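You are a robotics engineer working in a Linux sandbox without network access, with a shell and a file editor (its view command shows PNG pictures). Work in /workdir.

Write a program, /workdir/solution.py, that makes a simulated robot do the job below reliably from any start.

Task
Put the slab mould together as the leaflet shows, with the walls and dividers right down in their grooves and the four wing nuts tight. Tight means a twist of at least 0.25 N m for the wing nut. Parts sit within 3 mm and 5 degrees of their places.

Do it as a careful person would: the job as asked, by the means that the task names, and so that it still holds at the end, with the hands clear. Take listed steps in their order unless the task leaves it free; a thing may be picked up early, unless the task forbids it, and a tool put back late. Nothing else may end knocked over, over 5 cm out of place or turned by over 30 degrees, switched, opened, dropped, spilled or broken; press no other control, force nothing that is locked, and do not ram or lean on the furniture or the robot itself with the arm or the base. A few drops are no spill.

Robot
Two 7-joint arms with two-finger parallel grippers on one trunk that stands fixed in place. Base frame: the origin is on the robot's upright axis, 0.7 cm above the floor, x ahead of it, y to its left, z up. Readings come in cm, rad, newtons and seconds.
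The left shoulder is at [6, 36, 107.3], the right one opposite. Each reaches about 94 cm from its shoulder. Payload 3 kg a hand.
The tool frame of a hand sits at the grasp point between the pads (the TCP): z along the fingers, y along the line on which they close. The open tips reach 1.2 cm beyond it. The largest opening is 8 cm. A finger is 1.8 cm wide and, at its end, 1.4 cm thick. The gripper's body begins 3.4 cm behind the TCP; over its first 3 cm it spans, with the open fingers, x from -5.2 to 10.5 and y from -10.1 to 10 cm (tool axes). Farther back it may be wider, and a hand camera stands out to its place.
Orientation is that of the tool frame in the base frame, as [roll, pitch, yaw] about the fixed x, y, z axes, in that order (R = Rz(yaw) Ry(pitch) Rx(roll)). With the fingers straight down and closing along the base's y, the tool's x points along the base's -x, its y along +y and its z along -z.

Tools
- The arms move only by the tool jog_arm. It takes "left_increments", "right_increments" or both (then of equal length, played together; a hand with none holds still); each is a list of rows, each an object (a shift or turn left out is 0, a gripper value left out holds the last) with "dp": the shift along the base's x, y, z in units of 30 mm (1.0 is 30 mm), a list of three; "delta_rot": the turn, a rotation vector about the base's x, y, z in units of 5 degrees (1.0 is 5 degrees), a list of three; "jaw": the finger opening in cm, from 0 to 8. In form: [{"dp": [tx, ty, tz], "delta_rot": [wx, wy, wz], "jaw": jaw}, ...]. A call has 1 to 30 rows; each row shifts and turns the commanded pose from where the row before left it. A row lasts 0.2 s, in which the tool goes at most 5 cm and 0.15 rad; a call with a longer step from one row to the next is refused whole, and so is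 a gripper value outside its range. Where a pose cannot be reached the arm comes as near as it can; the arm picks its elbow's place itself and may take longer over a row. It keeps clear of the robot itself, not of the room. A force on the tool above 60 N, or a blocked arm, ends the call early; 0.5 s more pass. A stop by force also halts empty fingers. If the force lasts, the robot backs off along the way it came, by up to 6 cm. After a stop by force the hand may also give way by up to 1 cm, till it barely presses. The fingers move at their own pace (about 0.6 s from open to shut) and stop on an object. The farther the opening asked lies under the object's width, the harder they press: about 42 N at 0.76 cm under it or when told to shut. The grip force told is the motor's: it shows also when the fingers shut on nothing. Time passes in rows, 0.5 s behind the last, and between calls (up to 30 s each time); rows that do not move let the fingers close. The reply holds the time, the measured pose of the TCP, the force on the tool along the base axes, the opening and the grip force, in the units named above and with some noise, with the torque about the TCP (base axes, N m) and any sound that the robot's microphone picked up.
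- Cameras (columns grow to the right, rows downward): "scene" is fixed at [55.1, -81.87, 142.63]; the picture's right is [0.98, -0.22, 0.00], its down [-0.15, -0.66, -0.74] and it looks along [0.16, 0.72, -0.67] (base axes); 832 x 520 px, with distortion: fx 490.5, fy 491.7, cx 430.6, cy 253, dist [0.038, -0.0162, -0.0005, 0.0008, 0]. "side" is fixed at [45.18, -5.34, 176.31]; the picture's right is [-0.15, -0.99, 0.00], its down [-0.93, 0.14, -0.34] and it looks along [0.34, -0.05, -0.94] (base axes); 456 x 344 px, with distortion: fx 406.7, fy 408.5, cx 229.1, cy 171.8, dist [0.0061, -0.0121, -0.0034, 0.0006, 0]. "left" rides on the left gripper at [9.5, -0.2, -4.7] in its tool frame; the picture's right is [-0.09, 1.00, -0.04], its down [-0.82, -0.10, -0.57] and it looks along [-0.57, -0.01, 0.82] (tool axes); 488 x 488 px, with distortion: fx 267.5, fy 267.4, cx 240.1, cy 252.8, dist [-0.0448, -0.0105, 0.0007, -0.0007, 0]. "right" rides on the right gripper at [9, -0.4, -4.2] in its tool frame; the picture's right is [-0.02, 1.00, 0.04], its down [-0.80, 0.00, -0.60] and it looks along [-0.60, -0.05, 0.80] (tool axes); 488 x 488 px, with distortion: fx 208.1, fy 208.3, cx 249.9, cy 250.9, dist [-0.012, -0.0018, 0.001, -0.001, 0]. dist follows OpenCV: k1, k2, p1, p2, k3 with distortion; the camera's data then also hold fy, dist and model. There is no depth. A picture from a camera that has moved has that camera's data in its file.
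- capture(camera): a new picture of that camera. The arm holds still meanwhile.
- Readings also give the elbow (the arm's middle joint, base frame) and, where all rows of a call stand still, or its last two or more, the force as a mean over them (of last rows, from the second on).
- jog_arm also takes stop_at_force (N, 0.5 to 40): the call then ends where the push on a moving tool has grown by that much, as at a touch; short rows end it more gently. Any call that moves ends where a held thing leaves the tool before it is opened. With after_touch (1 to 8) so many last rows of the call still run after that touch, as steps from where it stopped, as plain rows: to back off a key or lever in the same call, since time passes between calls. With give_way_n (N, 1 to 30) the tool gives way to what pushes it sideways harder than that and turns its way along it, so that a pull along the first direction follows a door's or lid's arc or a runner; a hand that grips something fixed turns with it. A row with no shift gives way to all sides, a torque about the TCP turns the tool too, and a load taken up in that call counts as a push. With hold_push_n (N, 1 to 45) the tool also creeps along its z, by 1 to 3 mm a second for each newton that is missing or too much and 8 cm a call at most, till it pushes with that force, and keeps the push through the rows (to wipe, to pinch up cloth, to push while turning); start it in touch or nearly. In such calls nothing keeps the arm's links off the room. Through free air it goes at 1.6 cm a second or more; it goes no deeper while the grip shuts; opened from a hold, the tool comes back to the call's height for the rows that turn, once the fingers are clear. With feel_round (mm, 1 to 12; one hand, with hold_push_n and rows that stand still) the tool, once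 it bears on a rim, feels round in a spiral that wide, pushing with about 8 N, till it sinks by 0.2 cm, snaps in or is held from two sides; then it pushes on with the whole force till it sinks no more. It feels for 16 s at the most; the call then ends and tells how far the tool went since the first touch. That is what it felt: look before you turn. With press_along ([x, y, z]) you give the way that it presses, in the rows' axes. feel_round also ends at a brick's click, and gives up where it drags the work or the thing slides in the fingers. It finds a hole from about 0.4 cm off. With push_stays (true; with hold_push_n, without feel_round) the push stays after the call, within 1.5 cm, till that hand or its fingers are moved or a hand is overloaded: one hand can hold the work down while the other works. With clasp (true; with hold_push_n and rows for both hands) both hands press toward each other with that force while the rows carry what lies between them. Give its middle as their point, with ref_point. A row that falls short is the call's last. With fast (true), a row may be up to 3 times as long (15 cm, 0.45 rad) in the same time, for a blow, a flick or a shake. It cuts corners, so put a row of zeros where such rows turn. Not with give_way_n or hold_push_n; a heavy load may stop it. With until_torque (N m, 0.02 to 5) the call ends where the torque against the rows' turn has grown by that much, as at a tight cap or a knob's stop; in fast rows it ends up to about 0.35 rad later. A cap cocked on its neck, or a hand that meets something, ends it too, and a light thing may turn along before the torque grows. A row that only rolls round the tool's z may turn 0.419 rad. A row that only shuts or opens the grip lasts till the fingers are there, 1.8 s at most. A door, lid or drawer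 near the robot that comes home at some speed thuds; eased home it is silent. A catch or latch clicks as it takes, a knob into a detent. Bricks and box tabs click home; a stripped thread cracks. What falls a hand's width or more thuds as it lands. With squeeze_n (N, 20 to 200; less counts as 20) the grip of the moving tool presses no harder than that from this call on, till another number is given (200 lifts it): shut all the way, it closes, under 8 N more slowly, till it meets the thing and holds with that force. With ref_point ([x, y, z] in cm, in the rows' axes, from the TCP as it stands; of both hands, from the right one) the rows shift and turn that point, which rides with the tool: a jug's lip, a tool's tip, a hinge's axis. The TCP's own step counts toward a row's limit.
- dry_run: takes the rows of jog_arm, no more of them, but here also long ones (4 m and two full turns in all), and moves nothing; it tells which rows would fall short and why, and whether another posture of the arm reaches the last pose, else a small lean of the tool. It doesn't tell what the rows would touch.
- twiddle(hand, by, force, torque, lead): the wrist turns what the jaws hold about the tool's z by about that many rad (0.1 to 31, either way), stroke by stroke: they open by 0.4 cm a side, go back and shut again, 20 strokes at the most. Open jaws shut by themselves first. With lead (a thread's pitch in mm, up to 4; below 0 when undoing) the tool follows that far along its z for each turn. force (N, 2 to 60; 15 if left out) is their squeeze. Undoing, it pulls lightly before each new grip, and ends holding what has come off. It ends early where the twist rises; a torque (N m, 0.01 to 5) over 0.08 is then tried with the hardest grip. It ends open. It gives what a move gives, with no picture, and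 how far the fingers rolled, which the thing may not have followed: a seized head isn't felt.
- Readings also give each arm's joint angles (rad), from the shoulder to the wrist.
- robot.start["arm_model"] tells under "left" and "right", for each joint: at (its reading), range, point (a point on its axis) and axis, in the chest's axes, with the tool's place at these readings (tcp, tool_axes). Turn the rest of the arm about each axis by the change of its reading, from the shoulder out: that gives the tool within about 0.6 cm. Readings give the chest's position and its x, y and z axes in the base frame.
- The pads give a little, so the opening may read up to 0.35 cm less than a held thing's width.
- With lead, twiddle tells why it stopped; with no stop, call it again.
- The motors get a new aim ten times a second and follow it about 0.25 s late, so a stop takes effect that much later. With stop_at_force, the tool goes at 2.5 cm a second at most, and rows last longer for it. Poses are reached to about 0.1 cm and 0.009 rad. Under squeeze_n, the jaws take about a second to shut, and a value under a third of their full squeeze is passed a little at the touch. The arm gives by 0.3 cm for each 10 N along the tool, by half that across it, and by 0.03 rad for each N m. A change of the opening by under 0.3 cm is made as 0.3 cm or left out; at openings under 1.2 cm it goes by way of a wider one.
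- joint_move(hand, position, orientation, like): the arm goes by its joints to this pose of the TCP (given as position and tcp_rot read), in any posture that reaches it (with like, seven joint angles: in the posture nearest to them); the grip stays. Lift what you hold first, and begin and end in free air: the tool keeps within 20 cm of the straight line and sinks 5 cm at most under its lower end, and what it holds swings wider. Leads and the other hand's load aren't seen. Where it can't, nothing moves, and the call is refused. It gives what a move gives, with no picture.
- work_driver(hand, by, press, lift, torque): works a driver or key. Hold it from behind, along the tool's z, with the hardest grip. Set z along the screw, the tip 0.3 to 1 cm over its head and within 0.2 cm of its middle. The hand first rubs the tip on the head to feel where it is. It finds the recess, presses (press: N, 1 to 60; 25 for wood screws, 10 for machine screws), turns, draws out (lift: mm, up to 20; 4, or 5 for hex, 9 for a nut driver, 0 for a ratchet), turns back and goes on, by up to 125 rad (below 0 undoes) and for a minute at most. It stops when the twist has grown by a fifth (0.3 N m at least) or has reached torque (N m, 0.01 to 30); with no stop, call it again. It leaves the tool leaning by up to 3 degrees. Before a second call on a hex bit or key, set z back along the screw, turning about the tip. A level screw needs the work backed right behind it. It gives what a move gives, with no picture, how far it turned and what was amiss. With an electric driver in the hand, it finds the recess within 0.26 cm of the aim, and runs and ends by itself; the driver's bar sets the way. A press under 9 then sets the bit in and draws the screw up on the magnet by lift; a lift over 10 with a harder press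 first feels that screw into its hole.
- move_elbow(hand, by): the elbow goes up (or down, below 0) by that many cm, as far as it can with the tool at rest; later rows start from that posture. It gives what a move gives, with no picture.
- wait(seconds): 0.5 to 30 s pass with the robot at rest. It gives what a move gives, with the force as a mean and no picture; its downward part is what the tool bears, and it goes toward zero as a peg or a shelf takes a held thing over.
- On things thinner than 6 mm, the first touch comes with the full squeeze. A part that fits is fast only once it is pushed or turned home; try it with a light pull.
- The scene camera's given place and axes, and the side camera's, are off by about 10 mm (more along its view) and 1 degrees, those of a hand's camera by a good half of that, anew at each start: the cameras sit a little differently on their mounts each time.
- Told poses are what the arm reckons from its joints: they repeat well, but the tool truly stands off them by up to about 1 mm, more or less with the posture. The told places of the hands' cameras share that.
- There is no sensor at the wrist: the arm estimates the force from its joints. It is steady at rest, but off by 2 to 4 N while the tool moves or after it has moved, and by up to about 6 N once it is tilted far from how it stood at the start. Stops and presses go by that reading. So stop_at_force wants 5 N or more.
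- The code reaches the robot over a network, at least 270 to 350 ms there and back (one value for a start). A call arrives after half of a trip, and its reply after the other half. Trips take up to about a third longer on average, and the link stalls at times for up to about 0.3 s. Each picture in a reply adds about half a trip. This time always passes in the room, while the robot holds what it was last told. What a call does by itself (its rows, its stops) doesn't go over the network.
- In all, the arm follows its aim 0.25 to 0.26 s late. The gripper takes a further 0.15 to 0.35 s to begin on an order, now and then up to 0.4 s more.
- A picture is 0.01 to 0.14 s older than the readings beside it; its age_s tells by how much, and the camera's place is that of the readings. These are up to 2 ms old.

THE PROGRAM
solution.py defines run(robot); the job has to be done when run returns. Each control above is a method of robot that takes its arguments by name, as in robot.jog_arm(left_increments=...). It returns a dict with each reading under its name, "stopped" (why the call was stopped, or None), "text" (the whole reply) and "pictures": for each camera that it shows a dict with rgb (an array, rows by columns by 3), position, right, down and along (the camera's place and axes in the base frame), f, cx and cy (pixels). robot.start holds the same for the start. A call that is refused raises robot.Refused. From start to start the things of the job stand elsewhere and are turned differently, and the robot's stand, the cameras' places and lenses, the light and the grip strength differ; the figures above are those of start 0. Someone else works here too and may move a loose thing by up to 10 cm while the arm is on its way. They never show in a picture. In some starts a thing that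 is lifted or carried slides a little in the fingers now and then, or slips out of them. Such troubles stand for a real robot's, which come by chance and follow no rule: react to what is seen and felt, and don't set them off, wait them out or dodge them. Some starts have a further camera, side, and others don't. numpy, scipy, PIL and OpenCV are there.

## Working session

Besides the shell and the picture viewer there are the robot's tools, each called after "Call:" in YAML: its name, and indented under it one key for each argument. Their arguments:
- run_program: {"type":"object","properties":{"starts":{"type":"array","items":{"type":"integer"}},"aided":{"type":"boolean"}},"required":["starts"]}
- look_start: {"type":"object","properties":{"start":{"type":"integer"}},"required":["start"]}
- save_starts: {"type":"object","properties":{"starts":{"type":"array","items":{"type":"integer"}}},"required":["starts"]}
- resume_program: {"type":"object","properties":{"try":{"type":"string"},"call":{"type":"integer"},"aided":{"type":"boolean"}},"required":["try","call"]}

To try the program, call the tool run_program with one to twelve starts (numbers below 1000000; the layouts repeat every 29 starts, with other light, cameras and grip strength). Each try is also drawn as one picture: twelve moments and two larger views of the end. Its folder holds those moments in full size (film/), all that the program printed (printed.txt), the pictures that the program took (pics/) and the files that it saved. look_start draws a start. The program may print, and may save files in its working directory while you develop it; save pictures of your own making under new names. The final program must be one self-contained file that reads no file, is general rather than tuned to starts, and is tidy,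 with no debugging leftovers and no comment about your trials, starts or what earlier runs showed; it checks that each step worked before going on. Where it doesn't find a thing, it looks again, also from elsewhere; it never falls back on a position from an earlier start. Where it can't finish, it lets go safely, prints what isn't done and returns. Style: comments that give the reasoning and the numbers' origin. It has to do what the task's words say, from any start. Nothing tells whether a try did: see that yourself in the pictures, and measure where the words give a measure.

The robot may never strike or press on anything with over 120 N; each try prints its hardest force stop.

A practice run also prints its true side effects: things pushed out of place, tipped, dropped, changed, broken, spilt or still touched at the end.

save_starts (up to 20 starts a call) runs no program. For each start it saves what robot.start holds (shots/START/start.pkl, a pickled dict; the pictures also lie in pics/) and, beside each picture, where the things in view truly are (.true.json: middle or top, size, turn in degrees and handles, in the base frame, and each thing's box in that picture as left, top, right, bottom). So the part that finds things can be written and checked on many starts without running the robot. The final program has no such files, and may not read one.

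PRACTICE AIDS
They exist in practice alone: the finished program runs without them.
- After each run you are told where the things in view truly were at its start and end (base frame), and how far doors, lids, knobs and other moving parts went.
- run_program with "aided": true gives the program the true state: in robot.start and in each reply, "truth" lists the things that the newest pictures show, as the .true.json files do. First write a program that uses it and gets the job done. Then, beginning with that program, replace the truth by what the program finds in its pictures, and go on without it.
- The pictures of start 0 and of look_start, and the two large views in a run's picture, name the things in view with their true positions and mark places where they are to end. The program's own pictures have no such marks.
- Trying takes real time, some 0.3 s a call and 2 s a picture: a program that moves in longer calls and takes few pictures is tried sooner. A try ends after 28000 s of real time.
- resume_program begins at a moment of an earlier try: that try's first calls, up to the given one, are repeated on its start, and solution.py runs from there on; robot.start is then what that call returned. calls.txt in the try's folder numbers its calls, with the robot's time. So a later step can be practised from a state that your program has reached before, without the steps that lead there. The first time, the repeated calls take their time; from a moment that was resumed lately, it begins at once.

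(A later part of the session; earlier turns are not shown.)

```bash
cd /workdir && cat src/b3_search.py
```

```text
# --------------------------------------------------------------------------
# Finding things
# --------------------------------------------------------------------------

TOPPLED = 115   # on its side a nut barely balances on its hub; a touch tips it this far, onto its wings
ARM_ERROR = (0.02, 0.02, 0.02, 0.05, 0.05, 0.05)   # of a told pose, between nearby postures
CAMERA_ERROR = (0.05, 0.05, 0.05, 0.12, 0.12, 0.12)   # with what calibration leaves of the mount's
MATERIALS = {"long wall": "pale wood", "short wall": "pale wood", "white divider": "white",
             "blue divider": "blue", "clamp bar": "dark wood", "wing nut": "brass"}


class Grid:
    """A level raster onto which pictures are laid. Only what lies at the raster's
    height falls on the same cells in every picture."""

    def __init__(self, middle, half, cell):
        self.cell = cell
        self.axes = [np.arange(m - h, m + h, cell) for m, h in zip(middle, np.broadcast_to(half, 2))]

    def points(self, height):
        return np.stack(np.broadcast_arrays(self.axes[0][:, None], self.axes[1], height), -1)

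    def layers(self, views, material, height, bodies=(), steep=0.5):
        """Each view's likeness on the raster; NaN where it is hidden or seen too flat."""
        points = self.points(height)
        skip = max(1, round(0.75 / self.cell))
        sparse = points[skip // 2::skip, skip // 2::skip]
        layers = [np.full(points.shape[:2], np.nan, np.float32)]
        for view in views:
            seen = unit(view.pose[:3, 3] - sparse)[..., 2] > steep
            seen[seen] = view.sees(sparse[seen], bodies, 0.3)
            seen = np.pad(seen, (0, 1)).repeat(skip, 0).repeat(skip, 1)[:len(points), :points.shape[1]]
            if seen.any():
                window = ndimage.find_objects(seen.astype(int))[0]
                layer = layers[0].copy()
                layer[window] = sample(view.likeness(material), view.project(points[window]))
                layers.append(np.where(seen, layer, np.nan))
        return np.array(layers)

    def agreed(self, layers, share, least=2):
        """The value that all but this share of the views reach; 0 where too few look."""
        count = np.isfinite(layers).sum(0)
        rank = np.rint(share * (count - 1)).astype(int).clip(0)
        return np.where(count >= least, np.take_along_axis(np.sort(layers, axis=0), rank[None], 0)[0], 0)

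    def rectangles(self, image, length, width, flank, step=2):
        """Places where a rectangle stands out from all four flanks, best first,
        as (merit, x, y, yaw)."""
        rows, columns = np.nonzero(image > 0.2)
        if len(rows) * self.cell ** 2 < 0.3 * length * width:
            return []
        middle = np.array([rows.min() + rows.max(), columns.min() + columns.max()]) / 2
        half = int(np.hypot(np.ptp(rows), np.ptp(columns)) / 2 + 4 / self.cell)
        long, wide, band = (2 * int(size / self.cell / 2) + 1 for size in (length, 0.9 * width, flank))
        found = []
        for yaw in range(0, 180, step):
            spin = turn(yaw * Z)[:2, :2]
            to_image = np.c_[spin, middle - spin @ (half, half)]
            turned = cv2.warpAffine(np.float32(image), to_image[::-1], (2 * half, 2 * half),
                                    flags=cv2.WARP_INVERSE_MAP | cv2.INTER_LINEAR)
            merit = cv2.blur(turned, (long, wide))
            for axis, size, kernel, weight in ((0, width, (long, band), 0.6), (1, length, (band, wide), 0.4)):
                outer, away = cv2.blur(turned, kernel), round((size + flank) / 2 / self.cell) + 1
                merit -= weight * np.maximum(np.roll(outer, away, axis), np.roll(outer, -away, axis))
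            for row, column in np.argwhere((merit > 0.12) & (merit == cv2.dilate(merit, np.ones((wide + 4, long))))):
                at = to_image @ (column, row, 1) * self.cell + (self.axes[0][0], self.axes[1][0])
                found.append((float(merit[row, column]), *at, yaw))
        best = []
        for place in sorted(found, reverse=True):
            if len(best) < 5 and all(np.hypot(place[1] - b[1], place[2] - b[2]) > 1.2 for b in best):
                best.append(place)
        return best

    def lookup(self, image, points):
        index = [np.rint((points[..., k] - axis[0]) / self.cell).astype(int).clip(0, len(axis) - 1)
                 for k, axis in enumerate(self.axes)]
        return image[tuple(index)]


def colour_share(body, views, others, unseen=0.0):
    """How well the body's upper faces show its material, in the worst stretch of its length."""
    upward = (body.shape.normals @ body.pose[2, :3]).max(1) > 0.6
    inset = (body.shape.points - 0.15 * body.shape.normals.sum(1))[upward]
    points = apply(body.pose, inset) + 0.1 * Z
    beside = np.outer((-0.2, 0, 0.2), unit(np.cross(Z, body.pose[:3, 0])))   # the doubt about its place
    stretches = int(body.shape.size[0] / 4) + 1
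    stretch = ((inset[:, 0] / body.shape.size[0] + 0.5) * stretches).astype(int)
    hits, counts = np.zeros((2, stretches))
    for view in views:
        seen = view.sees(points, [b for b in others if b is not body], 0) & (unit(view.pose[:3, 3] - points)[:, 2] > 0.4)
        if seen.any():
            likeness = sample(view.likeness(MATERIALS[body.kind]), view.project(points[seen] + beside[:, None])).max(0)
            hits += np.bincount(stretch[seen], likeness > 0.25, stretches)
            counts += np.bincount(stretch[seen], minlength=stretches)
    return (hits / counts.clip(1))[counts > 6].min() if (counts > 6).mean() > 0.4 else unseen


def find_floor(views, heights):
    """The base's white floor, roughly: a bright rectangle in a frame of red wood."""
    grid, found = Grid((75, 0), (35, 55), 0.75), []
    for height in heights:
        image = grid.agreed(grid.layers(views, "floor", height, steep=0.35), 0.5, least=1)
        found += [(*place, height) for place in grid.rectangles(image, 20.7, 14.8, 2.5, step=5)[:1]]
    merit, x, y, yaw, height = max(found, default=(0,) * 5)
    return pose((x, y, height), turn(yaw * Z)) if merit > 0.7 else None


def find_mould(mould, views, others):
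    """The mould's rough pose after it was moved: where its rim and walls fall on wood
    and a band around it does not."""
    grid = Grid(mould.centre[:2], 35, 0.5)
    wood = grid.agreed(grid.layers(views, "dark wood", mould.centre[2], others, steep=0.25) - 0.5, 0.3, least=1)
    spots = Grid((0, 0), (17, 14), 0.7).points(0).reshape(-1, 3)
    beyond = (abs(spots[:, :2]) - mould.shape.high[:2]).max(1)
    spots, weights = spots[abs(beyond) < 2], -np.sign(beyond[abs(beyond) < 2])
    shifts = Grid((0, 0), 13, 0.5).points(0).reshape(-1, 3)
    found = []
    for spin in range(-30, 31, 3):
        turned = nudged(mould.pose, (0, 0, 0, 0, 0, spin))
        merits = grid.lookup(wood, apply(turned, spots) + shifts[:, None]) @ weights
        found.append((merits.max(), shifted(turned, shifts[merits.argmax()])))
    return max(found, key=lambda f: f[0])[1]


def calibrate(views, rough):
    """Fit one camera's mount, and the floor's place and size, to the floor's outline.

    The mounts sit up to 1.5 cm and 1 degree off their told places, far more than
    the grooves forgive. The base lies flat, so its tilt is not left free.
    """
    floor = Body("floor", Shape(SOLIDS["floor"], 0.98, above=-0.05), rough)
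    free, mount = {floor: (2, 2, 2, 0, 0, 5, 0.04)}, (0.5, 0.5, 0.8, 0.5, 0.5, 0.5)
    refine(free, views, [], mount, reaches=(40, 25, 15, 8, 5), dark=1.0)
    refine(free, views, [], mount, ARM_ERROR, reaches=(3, 2, 2))
    if edge_share(floor, views, []) < 0.85:
        raise Trouble("the pictures of the base do not agree")
    patch = apply(floor.pose, Grid((0, 0), (8, 5), 1.0).points(0).reshape(-1, 3))
    views[0].arm.white = np.median(np.concatenate(
        [sample(view.light, view.project(patch)[None])[0][view.sees(patch)] for view in views]), axis=0)
    for view in views:
        view.materials.clear()
    return floor


def cut_darkness(body, views, others):
    """How much darker the pictures are in the body's grooves or slots than beside them."""
    at, beside = {"long wall": (11.25, 1.3), "short wall": (2.617, 0.9),
                  "white divider": (3.617, 0.9), "blue divider": (2.617, 0.9)}[body.kind]
    if "wall" in body.kind:
        spots = [(0.62, z) for z in (-1, 0.5, 2)] + [(0.36, z) for z in (-2.82, 2.82)] * 3
    else:
        way = 1 if body.kind == "white divider" else -1
        spots = [(y, way * z) for y in (-0.22, 0.22) for z in (0.5, 1.2, 1.9)] + [(0, way * 2.47)] * 3
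    spots = np.array([(x, y, z) for x in (-at, at) for y, z in spots])
    points = apply(body.pose, (spots[:, None] + np.outer((0, -beside, beside), X)) * body.shape.scale)
    ratios = []
    for view in views:
        seen = view.sees(points.reshape(-1, 3), [body, *others], 0).reshape(-1, 3).all(1)
        if seen.any():
            colours = np.log(sample(view.light, view.project(points[seen])) + 0.01)
            # A slot goes right through and may show something brighter behind it.
            steps = colours[:, 1:] - colours[:, :1]
            ratios += list((steps.mean(2) if "wall" in body.kind else abs(steps).max(2)).min(1))
    return sum(ratios) / (len(ratios) + 3)


def right_way_round(body, views, others):
    """Choose among the poses with the same outline: a wall's grooves may be on the other
    face, a divider's slots in the other edge. Walls and bars are the same either way up."""
    def flipped(axis):
        return body.at(body.pose @ pose(rotation=turn(180 * axis)))

    if "divider" not in body.kind and body.pose[2, 2] < 0:
        body = flipped(Y)
    if body.kind == "clamp bar":
        return body
    return max(body, flipped(Z if "wall" in body.kind else X), key=lambda b: cut_darkness(b, views, others))


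def prism(kind, outline, low, high, spacing=2.0):
    """An upright body over the convex hull of an outline."""
    outline = np.asarray(outline, float)
    corners = [(*corner, z) for corner in outline[ConvexHull(outline).vertices] for z in (low, high)]
    return Body(kind, Shape([corners], spacing=spacing), pose())


class Bench:
    """The table: its height and outline, the room's wall, the leaflet and the boards."""

    def __init__(self, views, base):
        self.height, self.scale = base.corners[:, 2].min(), base.shape.scale
        self.middle = np.array([*base.centre[:2], self.height])
        self.grid = Grid((80, 0), (40, 85), 0.5)
        cells, bare = self.grid.points(self.height), self.shows("table", views, 0.8) > 0.5
        labels, _ = ndimage.label(ndimage.binary_opening(bare, iterations=3))
        top = cells[(labels > 0) & (np.bincount(labels.ravel())[labels] > 400)][:, :2]
        if not len(top):
            raise Trouble("the table is not in view")
        self.outline = ConvexHull(top).equations
        # Its axes are those along which most of the top lies right at the front and left edges.
        def along_edges(axes):
            reach = top @ axes[:2, :2] * (-1, 1)
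            return (reach > reach.max(0) - 1.5).sum()

        self.axes = max((turn(yaw * Z) for yaw in np.arange(-15, 15.1, 0.5)), key=along_edges)
        # The table stands in a corner: a wall of the room rises at its left end.
        left = (top @ self.axes[:2, 1]).max()
        self.room = Body("room", Shape([box(400, (left - 1, left + 50), 400)], spacing=500), pose(rotation=self.axes))
        # Supports are modelled a little low, so that what rests on them is clear of them.
        corners = cv2.boxPoints(cv2.minAreaRect(np.float32(top)))
        self.fixtures = [self.room, prism("table", corners, self.height - 3, self.height - 0.4, 500)]
        # The leaflet is the one broad white thing behind the base; it stands about 30 high.
        depth, aside, _ = np.moveaxis((cells - base.centre) @ self.axes, 2, 0)
        behind = (depth > ((base.corners - base.centre) @ self.axes[:, 0]).max()) & (abs(aside) < 30)
        behind &= ~bare & (self.inside(cells) > 0)
        paper = ndimage.binary_dilation(behind & (self.shows("white", views, 0.5) > 0.3), iterations=10, mask=behind)
        labels, count = ndimage.label(ndimage.binary_opening(paper, iterations=3))
        if count:
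            foot = cells[labels == np.bincount(labels[labels > 0]).argmax()][:, :2]
            self.fixtures.append(prism("leaflet", foot, self.height, self.height + 30))

    def shows(self, material, views, share):
        return self.grid.agreed(self.grid.layers(views, material, self.height, steep=0.3), share, least=1)

    def inside(self, points):
        """How far points lie within the table's outline."""
        return -(points[..., :2] @ self.outline[:, :2].T + self.outline[:, 2]).max(-1)

    def boards(self, views, mould):
        """The boards: the broad things besides mould and leaflet that cover the table."""
        cells = self.grid.points(self.height + 0.5)
        covered = self.grid.agreed(1 - self.grid.layers(views, "table", self.height + BOARD), 0.2) > 0.5
        covered &= self.inside(cells) > 0
        for body in self.fixtures + [mould]:
            covered[covered] = body.outside(cells[covered]) > 0.7
        labels, count = ndimage.label(ndimage.binary_opening(covered, np.ones((9, 9))))
        outlines = [np.float32(cells[labels == k + 1][:, :2]) for k in range(count)]
        return [self.fit_board(outline, views, mould) for outline in outlines if len(outline) > 800]

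    def fit_board(self, outline, views, mould):
        """The board that best suits a covered patch, or else a plain block over the patch."""
        middle, size, yaw = cv2.minAreaRect(outline)
        fits = []
        for sizes, half in itertools.product(BOARDS, (0, 180)):
            place = pose((*middle, self.height), turn((yaw + 90 * (size[0] > size[1]) + half) * Z))
            board = Body("board", Shape(board_solids(*sizes), self.scale), place)
            hunt(board, views, [mould], (1, 1, 0, 0, 0, 3))
            refine({board: (0.3, 0.3, 0.05, 0, 0, 1)}, views, [mould])
            fits.append((edge_share(board, views, [mould]), sizes, board.pose))
        share, sizes, place = max(fits, key=lambda f: f[0])
        log('board',np.round(size,1),[round(float(f[0]),2) for f in fits],place[:3,3],heading(place[:3,0])) #D
        if share < 0.3:
            return prism("board", outline, self.height - 1, self.height + BOARD - 0.4, 0.5)
        return Body("board", Shape(board_solids(*sizes, slack=0.4), self.scale), place)


def unexplained(grid, views, material, support, height, others, bench):
    """Where nearly all views show the material at this height over a support,
    within the table and where no known thing stands."""
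    layers = grid.layers(views, material, support + height - 0.1, others, steep=0.6)
    if material in ("white", "blue"):   # a divider's top is under two cells wide: allow a cell's error
        layers = layers * 0 + ndimage.maximum_filter(np.nan_to_num(layers), (1, 3, 3))
    image = grid.agreed(layers, 0.15)
    feet = grid.points(support + 0.2)[image > 0.05]
    image[image > 0.05] *= np.all([bench.inside(feet) > 0] + [b.outside(feet) > 0.1 for b in others], axis=0)
    return image


def fit_slab(body, views, others, askew=False):
    """The wall, divider or bar moved onto its edges, and how well it then fits."""
    body = body.at(body.pose)
    hunt(body, views, others, (1, 0.5, 0.5, 8, 2, 2) if askew else (1, 0.25, 0.25, 0, 0, 1))
    refine({body: (0.3, 0.3, 0.3, 3 * askew, askew, 2)}, views, others, reaches=(3, 2, 2))
    colour = colour_share(body, views, others)
    # What has fallen may have nudged the thing that it leans on.
    clear = all(body.gap([b]) > (-0.4 if askew else -0.15) and b.outside([body.centre])[0] > 0.05
                for b in others if b.kind != "board")
    return body, edge_share(body, views, others) * colour * (colour > 0.5 and clear)


def find_slab(thing, views, others, bench, grid, supports):
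    """The best place for a standing wall, divider or bar that is not among `others`, or None.

    Its upper face is searched at the height it would have on each support; the edges
    then confirm and refine what was found.
    """
    places, (length, width, height) = [], thing.shape.size
    for support in supports:
        image = unexplained(grid, views, MATERIALS[thing.kind], support, height, others, bench)
        places += [(merit, pose((x, y, support + height / 2), turn(yaw * Z)))
                   for merit, x, y, yaw in grid.rectangles(image, length, width, 0.7)]
    best, best_merit = None, 0.0
    for merit, place in sorted(places, key=lambda p: -p[0]):
        if merit * 0.9 > best_merit:
            body, fit = fit_slab(thing.at(place), views, others)
            if fit > 0.35 and merit * fit > best_merit:
                best, best_merit = body, merit * fit
    return best and right_way_round(best, views, others)


def find_fallen(thing, views, others, bench, grid):
    """Like find_slab, for one that lies or leans anyhow, up to the height of the mould."""
    places, (length, thickness, height) = [], thing.shape.size
    for level in bench.height + np.arange(0.4, 9, 0.8):
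        image = unexplained(grid, views, MATERIALS[thing.kind], level, 0.1, others, bench)
        # What shows at a level is its whole face, a band of its face, or its upper edge.
        for width, above, rolls in ((0.9 * height, 0, range(50, 131, 20)), (0.4 * height, height / 4, (-40, -20, 20, 40)),
                                    (thickness, height / 2, range(-24, 25, 12))):
            places += [(merit, pose((x, y, level - 0.3), turn(yaw * Z)), above, rolls)
                       for merit, x, y, yaw in grid.rectangles(image, length, width, 0.7, step=3)]
    tried, best = [], (None, 0.5)
    for _, place, above, rolls in sorted(places, key=lambda p: -p[0]):
        alike = [apart(place, other)[0] for other, other_rolls in tried if other_rolls == rolls]
        if len(alike) < 5 and min(alike, default=9) > 1.0 and best[1] < 0.75:
            tried.append((place, rolls))
            guesses = [place @ pose(rotation=turn(roll * X)) @ pose(-above * Z) for roll in rolls]
            best = max(best, *(fit_slab(thing.at(guess), views, others, True) for guess in guesses), key=lambda f: f[1])
    log('  fallen',thing.kind,len(tried),best[1]) #D
    return best[0] and right_way_round(best[0], views, others)


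def find_nut(thing, views, others, bench, grid, supports):
    """The most distinct nut that is not among `others`, or None."""
    spots = []
    for support in supports:
        image = ndimage.gaussian_filter(unexplained(grid, views, "brass", support, 0.9, others, bench), 0.6 / grid.cell)
        peaks = (image > 0.15) & (image == ndimage.maximum_filter(image, round(3 / grid.cell)))
        spots += zip(image[peaks], grid.points(support + 0.8)[peaks])
    for _, spot in sorted(spots, key=lambda s: -s[0])[:6]:
        nut, merit = fit_nut(thing, spot, views, others)
        if merit > 0.5 and all(b.outside(apply(nut.pose, [-0.6 * Z])) > 0.3 for b in others):
            return nut
    return None


def fit_nut(thing, spot, views, others):
    """The nut near a spot, and how well it fits. Glints make edges on brass unreliable, so
    the pose is the one that stays within the brass of all views and fills it all round."""
    around = spot + np.array(box(2.0, 2.0, (0, 0.8)))
    compass = np.array(rod(0, 0, 2, (0,)))[:, :2]
    outlines = []
    for view in views:
        if unit(view.pose[:3, 3] - spot)[2] > 0.4 and view.sees(around, others).all():
            brass, middle = view.likeness("brass") > 0.5, view.project(spot)
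            per_cm = np.linalg.norm(view.project(spot + view.pose[:3, 0]) - middle)
            depth = ndimage.distance_transform_edt(brass) - ndimage.distance_transform_edt(~brass) + 0.5 - brass
            labels, pixels = ndimage.label(brass)[0][brass], np.argwhere(brass)[:, ::-1]
            distances = np.linalg.norm(pixels - middle, axis=1) / per_cm
            blob = np.isin(labels, labels[distances < 1.2])
            # A patch that runs into other brass or wood tells nothing of the nut's extent.
            extent = (pixels[blob] @ compass.T).max(0) if blob.any() and distances[blob].max() < 3 else -np.inf
            outlines.append((per_cm, view, np.float32(ndimage.gaussian_filter(depth, 0.7) / per_cm), extent))
    if len(outlines) < 2:
        return thing, -1.0
    outlines = sorted(outlines, key=lambda o: -o[0])[:6]

    def rotations(states):
        """A state is x, y, z, yaw, the tip about the wings' line and the roll about the bore."""
        return Rotation.from_euler("ZXZ", states[:, 3:], degrees=True).as_matrix()

    def merits(states):
        points = np.einsum("sij,pj->spi", rotations(states), thing.shape.corners) + states[:, None, :3]
        misfit = 0
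        for per_cm, view, depth, extent in outlines:
            pixels = view.project(points)
            for weight, lack in ((1, 0.15 - sample(depth, pixels)), (0.5, (extent - (pixels @ compass.T).max(1)) / per_cm)):
                misfit += weight * np.log1p((lack.clip(0) / 0.2) ** 2).mean(1)
        return 1 - misfit / len(outlines)

    random, results = np.random.default_rng(0), []
    for tip, roll in ((0, 0), (90, 12), (TOPPLED, 4)):
        states = np.array([(*spot, yaw, tip, 0) for yaw in range(0, 360, 10)])
        for width in (1, 0.6, 0.4, 0.25, 0.15, 0.1, 0.05):
            jumps = random.normal(size=(600, 6)) * (0.3, 0.3, 0.4, 15, 0, roll) * width
            states = np.vstack([states, states[random.integers(len(states), size=600)] + jumps])
            states = states[np.argsort(-merits(states))[:15]]
        results.append((merits(states[:1])[0], pose(states[0, :3], rotations(states[:1])[0])))
    merit, place = max(results, key=lambda r: r[0])
    return thing.at(place), merit
```

```bash
cd /workdir && cat src/d_scene.py
```

```text
# --------------------------------------------------------------------------
# What stands where, and moving among it
# --------------------------------------------------------------------------

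KIT = {"long wall": 2, "short wall": 2, "white divider": 2, "blue divider": 2, "clamp bar": 2, "wing nut": 4}


class Scene:
    """Both arms and everything known about the table."""

    def __init__(self, robot):
        self.robot, readings = robot, dict(robot.start)
        self.arms = left, right = Arm(robot, "left", readings), Arm(robot, "right", readings)
        left.other, right.other = right, left
        self.bench = self.mould = None
        # Until it has been seen, the room's wall is taken to be an elbow's width from the shoulder.
        self.room = Body("room", Shape([box(400, (ELBOW_RADIUS + 2, 60), 400)], spacing=500), pose(left.shoulder))
        self.fixtures, self.boards, self.loose = [], [], []
        self.placed = []   # parts that are in, posed in the mould's frame
        self.shapes, self.surveyed = {}, False

    def things(self, but=()):
        return [b for b in self.fixtures + self.boards + [self.mould] + self.loose if b is not None and b not in but]

    def clearance(self, arm, tool, opening=None, but=(), enough=2.0):
        things = self.things(but)
        return min([body.gap(things, enough) for body in arm.bodies(tool, opening)]
                   + [thing.outside(arm.balls(tool)).min() - LINK_RADIUS for thing in things])

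    def way(self, arm, start, goal, opening=None, mind_other=False):
        """A free path: up as far as needed, across, bowing aside if need be, and down
        again; or None. With `mind_other` it also keeps off the other arm."""
        (low, high), other = sorted((start[2, 3], goal[2, 3])), arm.other.pose
        room = min(3.0, arm.room(start, other) - 0.5)
        if mind_other and arm.room(goal, other) < room:
            return None
        away = unit(((start + goal)[:3, 3] / 2 - other[:3, 3]) * (1, 1, 0))
        heights = (-np.inf, *(high + np.arange(0, 17, 2)), *np.arange(high - 4, low, -4))
        # A far-leaning hand may have to be set upright on the way, lest the wrist go straight.
        leaning = max(start[2, 2], goal[2, 2]) > -0.9
        for upright, bow, height in itertools.product((0, 1) if leaning else (0,), (0, 6, -6, 14), heights):
            corners = up, over = [shifted(p, max(0, height - p[2, 3]) * Z) for p in (start, goal)]
            if upright:
                corners = [up, *(pose(p[:3, 3], turn(swing(p[:3, 2], -Z)) @ p[:3, :3]) for p in corners), over]
            if bow:
                straight = arm.route(*corners[upright:upright + 2])
                corners.insert(upright + 1, shifted(straight[len(straight) // 2], bow * away))
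            across = [up] + [p for leg in zip(corners, corners[1:]) for p in arm.route(*leg)]
            checked = [up] + across[:0:-1] + [between(a, b, 0.5) for a, b in zip(across, across[1:])]
            # The corners come twice, so that the lagging arm does not cut them.
            path = arm.route(start, up) + across + [over] + arm.route(over, goal)
            if (all(arm.reaches(p, 0.4) for p in across)
                    and all(self.clearance(arm, p, opening, enough=1.5) >= 1.5 for p in checked)
                    and not (mind_other and any(arm.room(p, other) < room for p in path))):
                return path
        return None

    def mind_elbow(self, arm, path):
        """Left to itself the elbow wanders sideways from move to move, toward the room's
        wall or the other arm. Where need be, swing it to suit the path that lies ahead."""
        def risk(joints):
            worst = 0.0
            for tool in path[1::2] + path[-1:]:
                joints = arm.track(joints, tool)
                to_wall = self.room.outside(arm.chain(joints)[1][3:4])[0]
                worst = max(worst, abs(joints[2]) + 0.3 * max(0, ELBOW_RADIUS + 4 - to_wall))
            return worst

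        angles = arm.read("joint angles")
        now = risk(angles)
        if now > 0.75:
            options = [(risk(postures[k]) + 0.1 * k, postures[:k + 1])
                       for postures in map(arm.twisted, (-1, 1)) for k in range(len(postures))]
            if abs(angles[2]) > 1.2:   # from there no small steps lead back; one swing does, given room
                swung = [arm.chain(joints)[0] for joints in np.linspace(angles, arm.untwisted(), 15)]
                if all(self.clearance(arm, tool) >= 2 and arm.room(tool, arm.other.pose) > 3 for tool in swung):
                    options.append((risk(arm.untwisted()) + 0.5, [arm.untwisted()]))
            least, postures = min(options, key=lambda o: o[0], default=(now, []))
            log('  elbow',arm.name,now,least,len(postures)) #D
            if least < now - 0.15:
                with contextlib.suppress(self.robot.Refused):
                    arm.adopt(postures)

    def travel(self, arm, goal, opening=None):
        arm.aim, widest = arm.pose, max(arm.opening, opening or 0)
        if np.all(np.less(apart(arm.aim, goal), (0.3, 1.5))) and (opening is None or abs(opening - arm.opening) < 0.1):
            return
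        path = self.way(arm, arm.aim, goal, widest, True)
        if path is None and not arm.other.load:
            self.make_room(arm, goal)
            path = self.way(arm, arm.aim, goal, widest, True)
        if path is None:
            raise Trouble(f"no free way for the {arm.name} hand")
        # Elbow and fingers move only once the hand has risen out into the free.
        free = next(k for k, tool in enumerate([arm.aim] + path) if self.clearance(arm, tool, widest, enough=1.5) >= 1.5)
        stopped = arm.follow(path[:free])
        if not stopped:
            self.mind_elbow(arm, path[free:])
            stopped = arm.follow(path[free:], jaw=opening)
        if stopped or apart(arm.pose, goal)[0] > 1.0:
            raise Trouble(f"the {arm.name} hand did not arrive: {stopped}")
        arm.aim = arm.pose

    def rest(self, arm):
        """A pose out of the other arm's way: near the trunk, as far out as the room allows."""
        for out in (50, 45, 40, 34, 30):
            tool = hand_pose((45 if out > 35 else 47, arm.side * out, arm.shoulder[2] - 8))
            if self.room.outside(apply(tool, box(20, 22, (-25, 0)))).min() > 3:
                break
        return tool

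    def make_room(self, arm, goal):
        """Take the other arm to its rest or, where that is too near the goal, back and up from there."""
        other = arm.other
        for shift in ((0, 0, 0), (-6, 0, 5), (-11, 0, 11)):
            tool = shifted(self.rest(other), shift)
            if arm.room(goal, tool) > 4 and self.way(other, other.pose, tool, None, True):
                self.travel(other, tool)
                return

    def park(self, arm):
        if apart(arm.pose, self.rest(arm))[0] > 2:
            self.travel(arm, self.rest(arm))

    def look_at(self, arm, sights):
        """Pictures for (target, yaw, dip, distance) sights, each from as near that
        pose as the arm safely gets; one that it can't get near is left out."""
        views = []
        for sight in sights:
            wanted = arm.watching(*sight)
            home = unit((self.rest(arm)[:3, 3] * (1.3, 0.6, 1) - wanted[:3, 3]) * (1, 1, 0.5))
            for tool in (shifted(wanted, back * home) for back in range(16)):
                if arm.reaches(tool, 1.5, 22) and self.clearance(arm, tool, 8) >= 2 and self.way(arm, arm.pose, tool, 8):
                    self.travel(arm, tool, 8)
                    views.append(arm.look())
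                    break
        return views

    def find_base(self):
        """Find the base and, on its floor, the kit's size and both cameras' true mounts."""
        left, right = self.arms
        hands = left.shoulder[2] - 8
        views = {left: [], right: []}
        self.park(right)
        for asides in ((18, 2), (28, 10, -6)):
            views[left] += self.look_at(left, [((75, y, hands - 26), 0, 62, 36) for y in asides])
            rough = find_floor(views[left], np.arange(hands - 38, hands - 12, 2.0))
            if rough is not None:
                break
        else:
            raise Trouble("the base was not found")
        # Until the parts are known, keep above the studs, the highest thing of the kit.
        self.fixtures = [Body("ceiling", Shape([box(200, 200, (-9, STUD_TOP))], spacing=500), rough)]
        floors = []
        for arm in self.arms:
            # The mount shows only against changes of the hand's yaw, lean and distance.
            sights = [(rough[:3, 3], arm.side * yaw, dip, distance) for yaw, dip, distance in
                      ((40, 55, 25), (0, 33, 27), (-30, 60, 20), (-40, 88, 25), (-90, 40, 25), (-140, 65, 27))]
            views[arm] += self.look_at(arm, sights)
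            floors.append(calibrate(views[arm], floors[0].pose if floors else rough))
            self.park(arm)
        scale = np.mean([floor.shape.scale for floor in floors])
        self.shapes = {kind: Shape(SOLIDS[kind], scale, 0.25 if kind == "wing nut" else 0.5) for kind in SIZES}
        self.mould = Body("base", self.shapes["base"], between(floors[0].pose, floors[1].pose, 0.5))
        return views[left] + views[right]

    def sweep(self, arm, asides):
        """Pictures of one half of the table, from its front and from over its middle."""
        front, across = self.bench.axes[:, 0], self.bench.axes[:, 1] * arm.side
        spots = [self.bench.middle + aside * across for aside in asides]
        views = self.look_at(arm, [(spot - 12 * front, 0, 72, 31) for spot in spots]
                             + [(spot + 2 * front, 180, 85, 26) for spot in spots[::-1]])
        self.park(arm)
        return views

    def survey(self):
        views = self.find_base()
        self.bench = Bench(views, self.mould)
        self.fixtures, self.room = self.fixtures + self.bench.fixtures, self.bench.room
        swept = [view for arm in self.arms for view in self.sweep(arm, (17, 28, 39))]
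        self.bench = Bench(views + swept, self.mould)
        self.fixtures, self.room = self.bench.fixtures, self.bench.room
        self.boards = self.bench.boards(swept, self.mould)
        self.update(swept)
        if self.missing():
            self.search_table()
        self.surveyed = True

    def missing(self):
        known = [b.kind for b in self.loose + self.placed + [arm.load for arm in self.arms if arm.load]]
        return [kind for kind, count in KIT.items() for _ in range(count - known.count(kind))]

    def update(self, views):
        """Forget the parts that these pictures show gone, and search for all that are missing."""
        log('update',[(b.kind[:7],round(float(colour_share(b, views, self.things(), unseen=9)),2)) for b in self.loose]) #D
        self.loose = [b for b in self.loose if colour_share(b, views, self.things(), unseen=1.0) > 0.4]
        grid, supports = Grid((72, 0), (32, 72), 0.25), self.bench.height + np.array([0, BOARD])
        for kind in self.missing():
            search = Body(kind, self.shapes[kind], None), views, self.things(), self.bench, grid
            found = find_nut(*search, supports) if kind == "wing nut" else find_slab(*search, supports) or find_fallen(*search)
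            log('  found',kind,found and (found.centre.round(2),round(heading(found.pose[:3,0])),found.pose[2,:3])) #D
            if found:
                self.loose.append(found)

    def search_table(self):
        """Look the whole table over again."""
        views = [view for arm in self.arms for view in self.sweep(arm, (5, 17, 29, 41))]
        self.locate_mould(views)
        self.boards = self.bench.boards(views, self.mould)
        self.update(views)

    def locate_mould(self, views, others=()):
        """The mould stands loose on the table, so it is measured anew whenever it matters."""
        others, fits = self.loose + list(others), []
        last = shifted(self.mould.pose, (self.bench.height - self.mould.corners[:, 2].min()) * Z)
        # Its parallel edges can be taken for one another, so a larger shift has to prove itself.
        for shift, handicap, wide in ((0.08, 0.0, False), (0.5, 0.05, False), (0.5, 0.1, True)):
            if not wide or max(share for share, _ in fits) < 0.55:
                mould = self.mould.at(find_mould(self.mould.at(last), views, others) if wide else last)
                hunt(mould, views, others, (shift, shift, 0, 0, 0, 4 * shift))
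                refine({mould: (0.3, 0.3, 0.05, 0, 0, 1)}, views, others, reaches=(4, 3, 2))
                fits.append((edge_share(mould, views, others) - handicap, mould))
        mould = max(fits, key=lambda f: f[0])[1]
        refine({mould: (0.3, 0.3, 0.05, 0, 0, 1)}, views, others, trim=ARM_ERROR, reaches=(3, 2))
        log('mould',(inverse(self.mould.pose)@mould.pose)[:3,3],[round(float(f[0]),2) for f in fits],edge_share(mould, views, others)) #D
        if edge_share(mould, views, others) < 0.4:
            raise Trouble("the mould is not where it was")
        self.mould.pose = mould.pose

    def inspect(self, arm, part):
        """Look at a part from near by; returns the pictures."""
        yaw = wrapped(2 * heading(part.pose[:3, 0])) / 2
        if part.kind == "wing nut":
            sights = [(part.centre, arm.side * way, dip, 18) for way, dip in ((30, 60), (-30, 85), (-100, 60))]
        else:
            distance = 12 + 0.45 * part.shape.size[0]
            sights = [(part.centre, yaw + arm.side * way, dip, distance) for way, dip in ((0, 62), (-90, 92), (-90, 66))]
        views = self.look_at(arm, sights)
        self.update(views)
        if part in self.loose and len(views) > 1:
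            others = self.things(but=[part])
            if part.kind == "wing nut":
                found, merit = fit_nut(part, part.centre, views, others)
                log('nut fit',merit,merit>0 and (found.centre-part.centre,found.pose[2,:3])) #D
                part.pose = found.pose if merit > 0.5 else part.pose
            else:
                _b=part.pose #D
                # A tilt that was not known before has to prove itself.
                (plain, fit), (tilted, tilted_fit) = (fit_slab(part, views, others, askew) for askew in (False, True))
                if max(fit, tilted_fit) > 0.35:
                    part.pose = (tilted if tilted_fit > fit + 0.1 * (part.pose[2, 2] > 0.9999) else plain).pose
                log('slab fit',(inverse(_b)@part.pose)[:3,3],fit,tilted_fit,part.pose[2,:3],'cut',part.kind!='clamp bar' and cut_darkness(part,views,others)) #D
        return views

    def add_to_mould(self, kind, slot):
        self.placed.append(Body(kind, self.shapes[kind], slot))
        self.reshape_mould()
        return self.placed[-1]

    def take_from_mould(self, part):
        self.placed.remove(part)
        self.reshape_mould()

    def reshape_mould(self):
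        solids = [apply(b.pose, corners) for b in self.placed for corners in b.shape.solids]
        self.mould.shape = Shape(self.shapes["base"].solids + solids)
```

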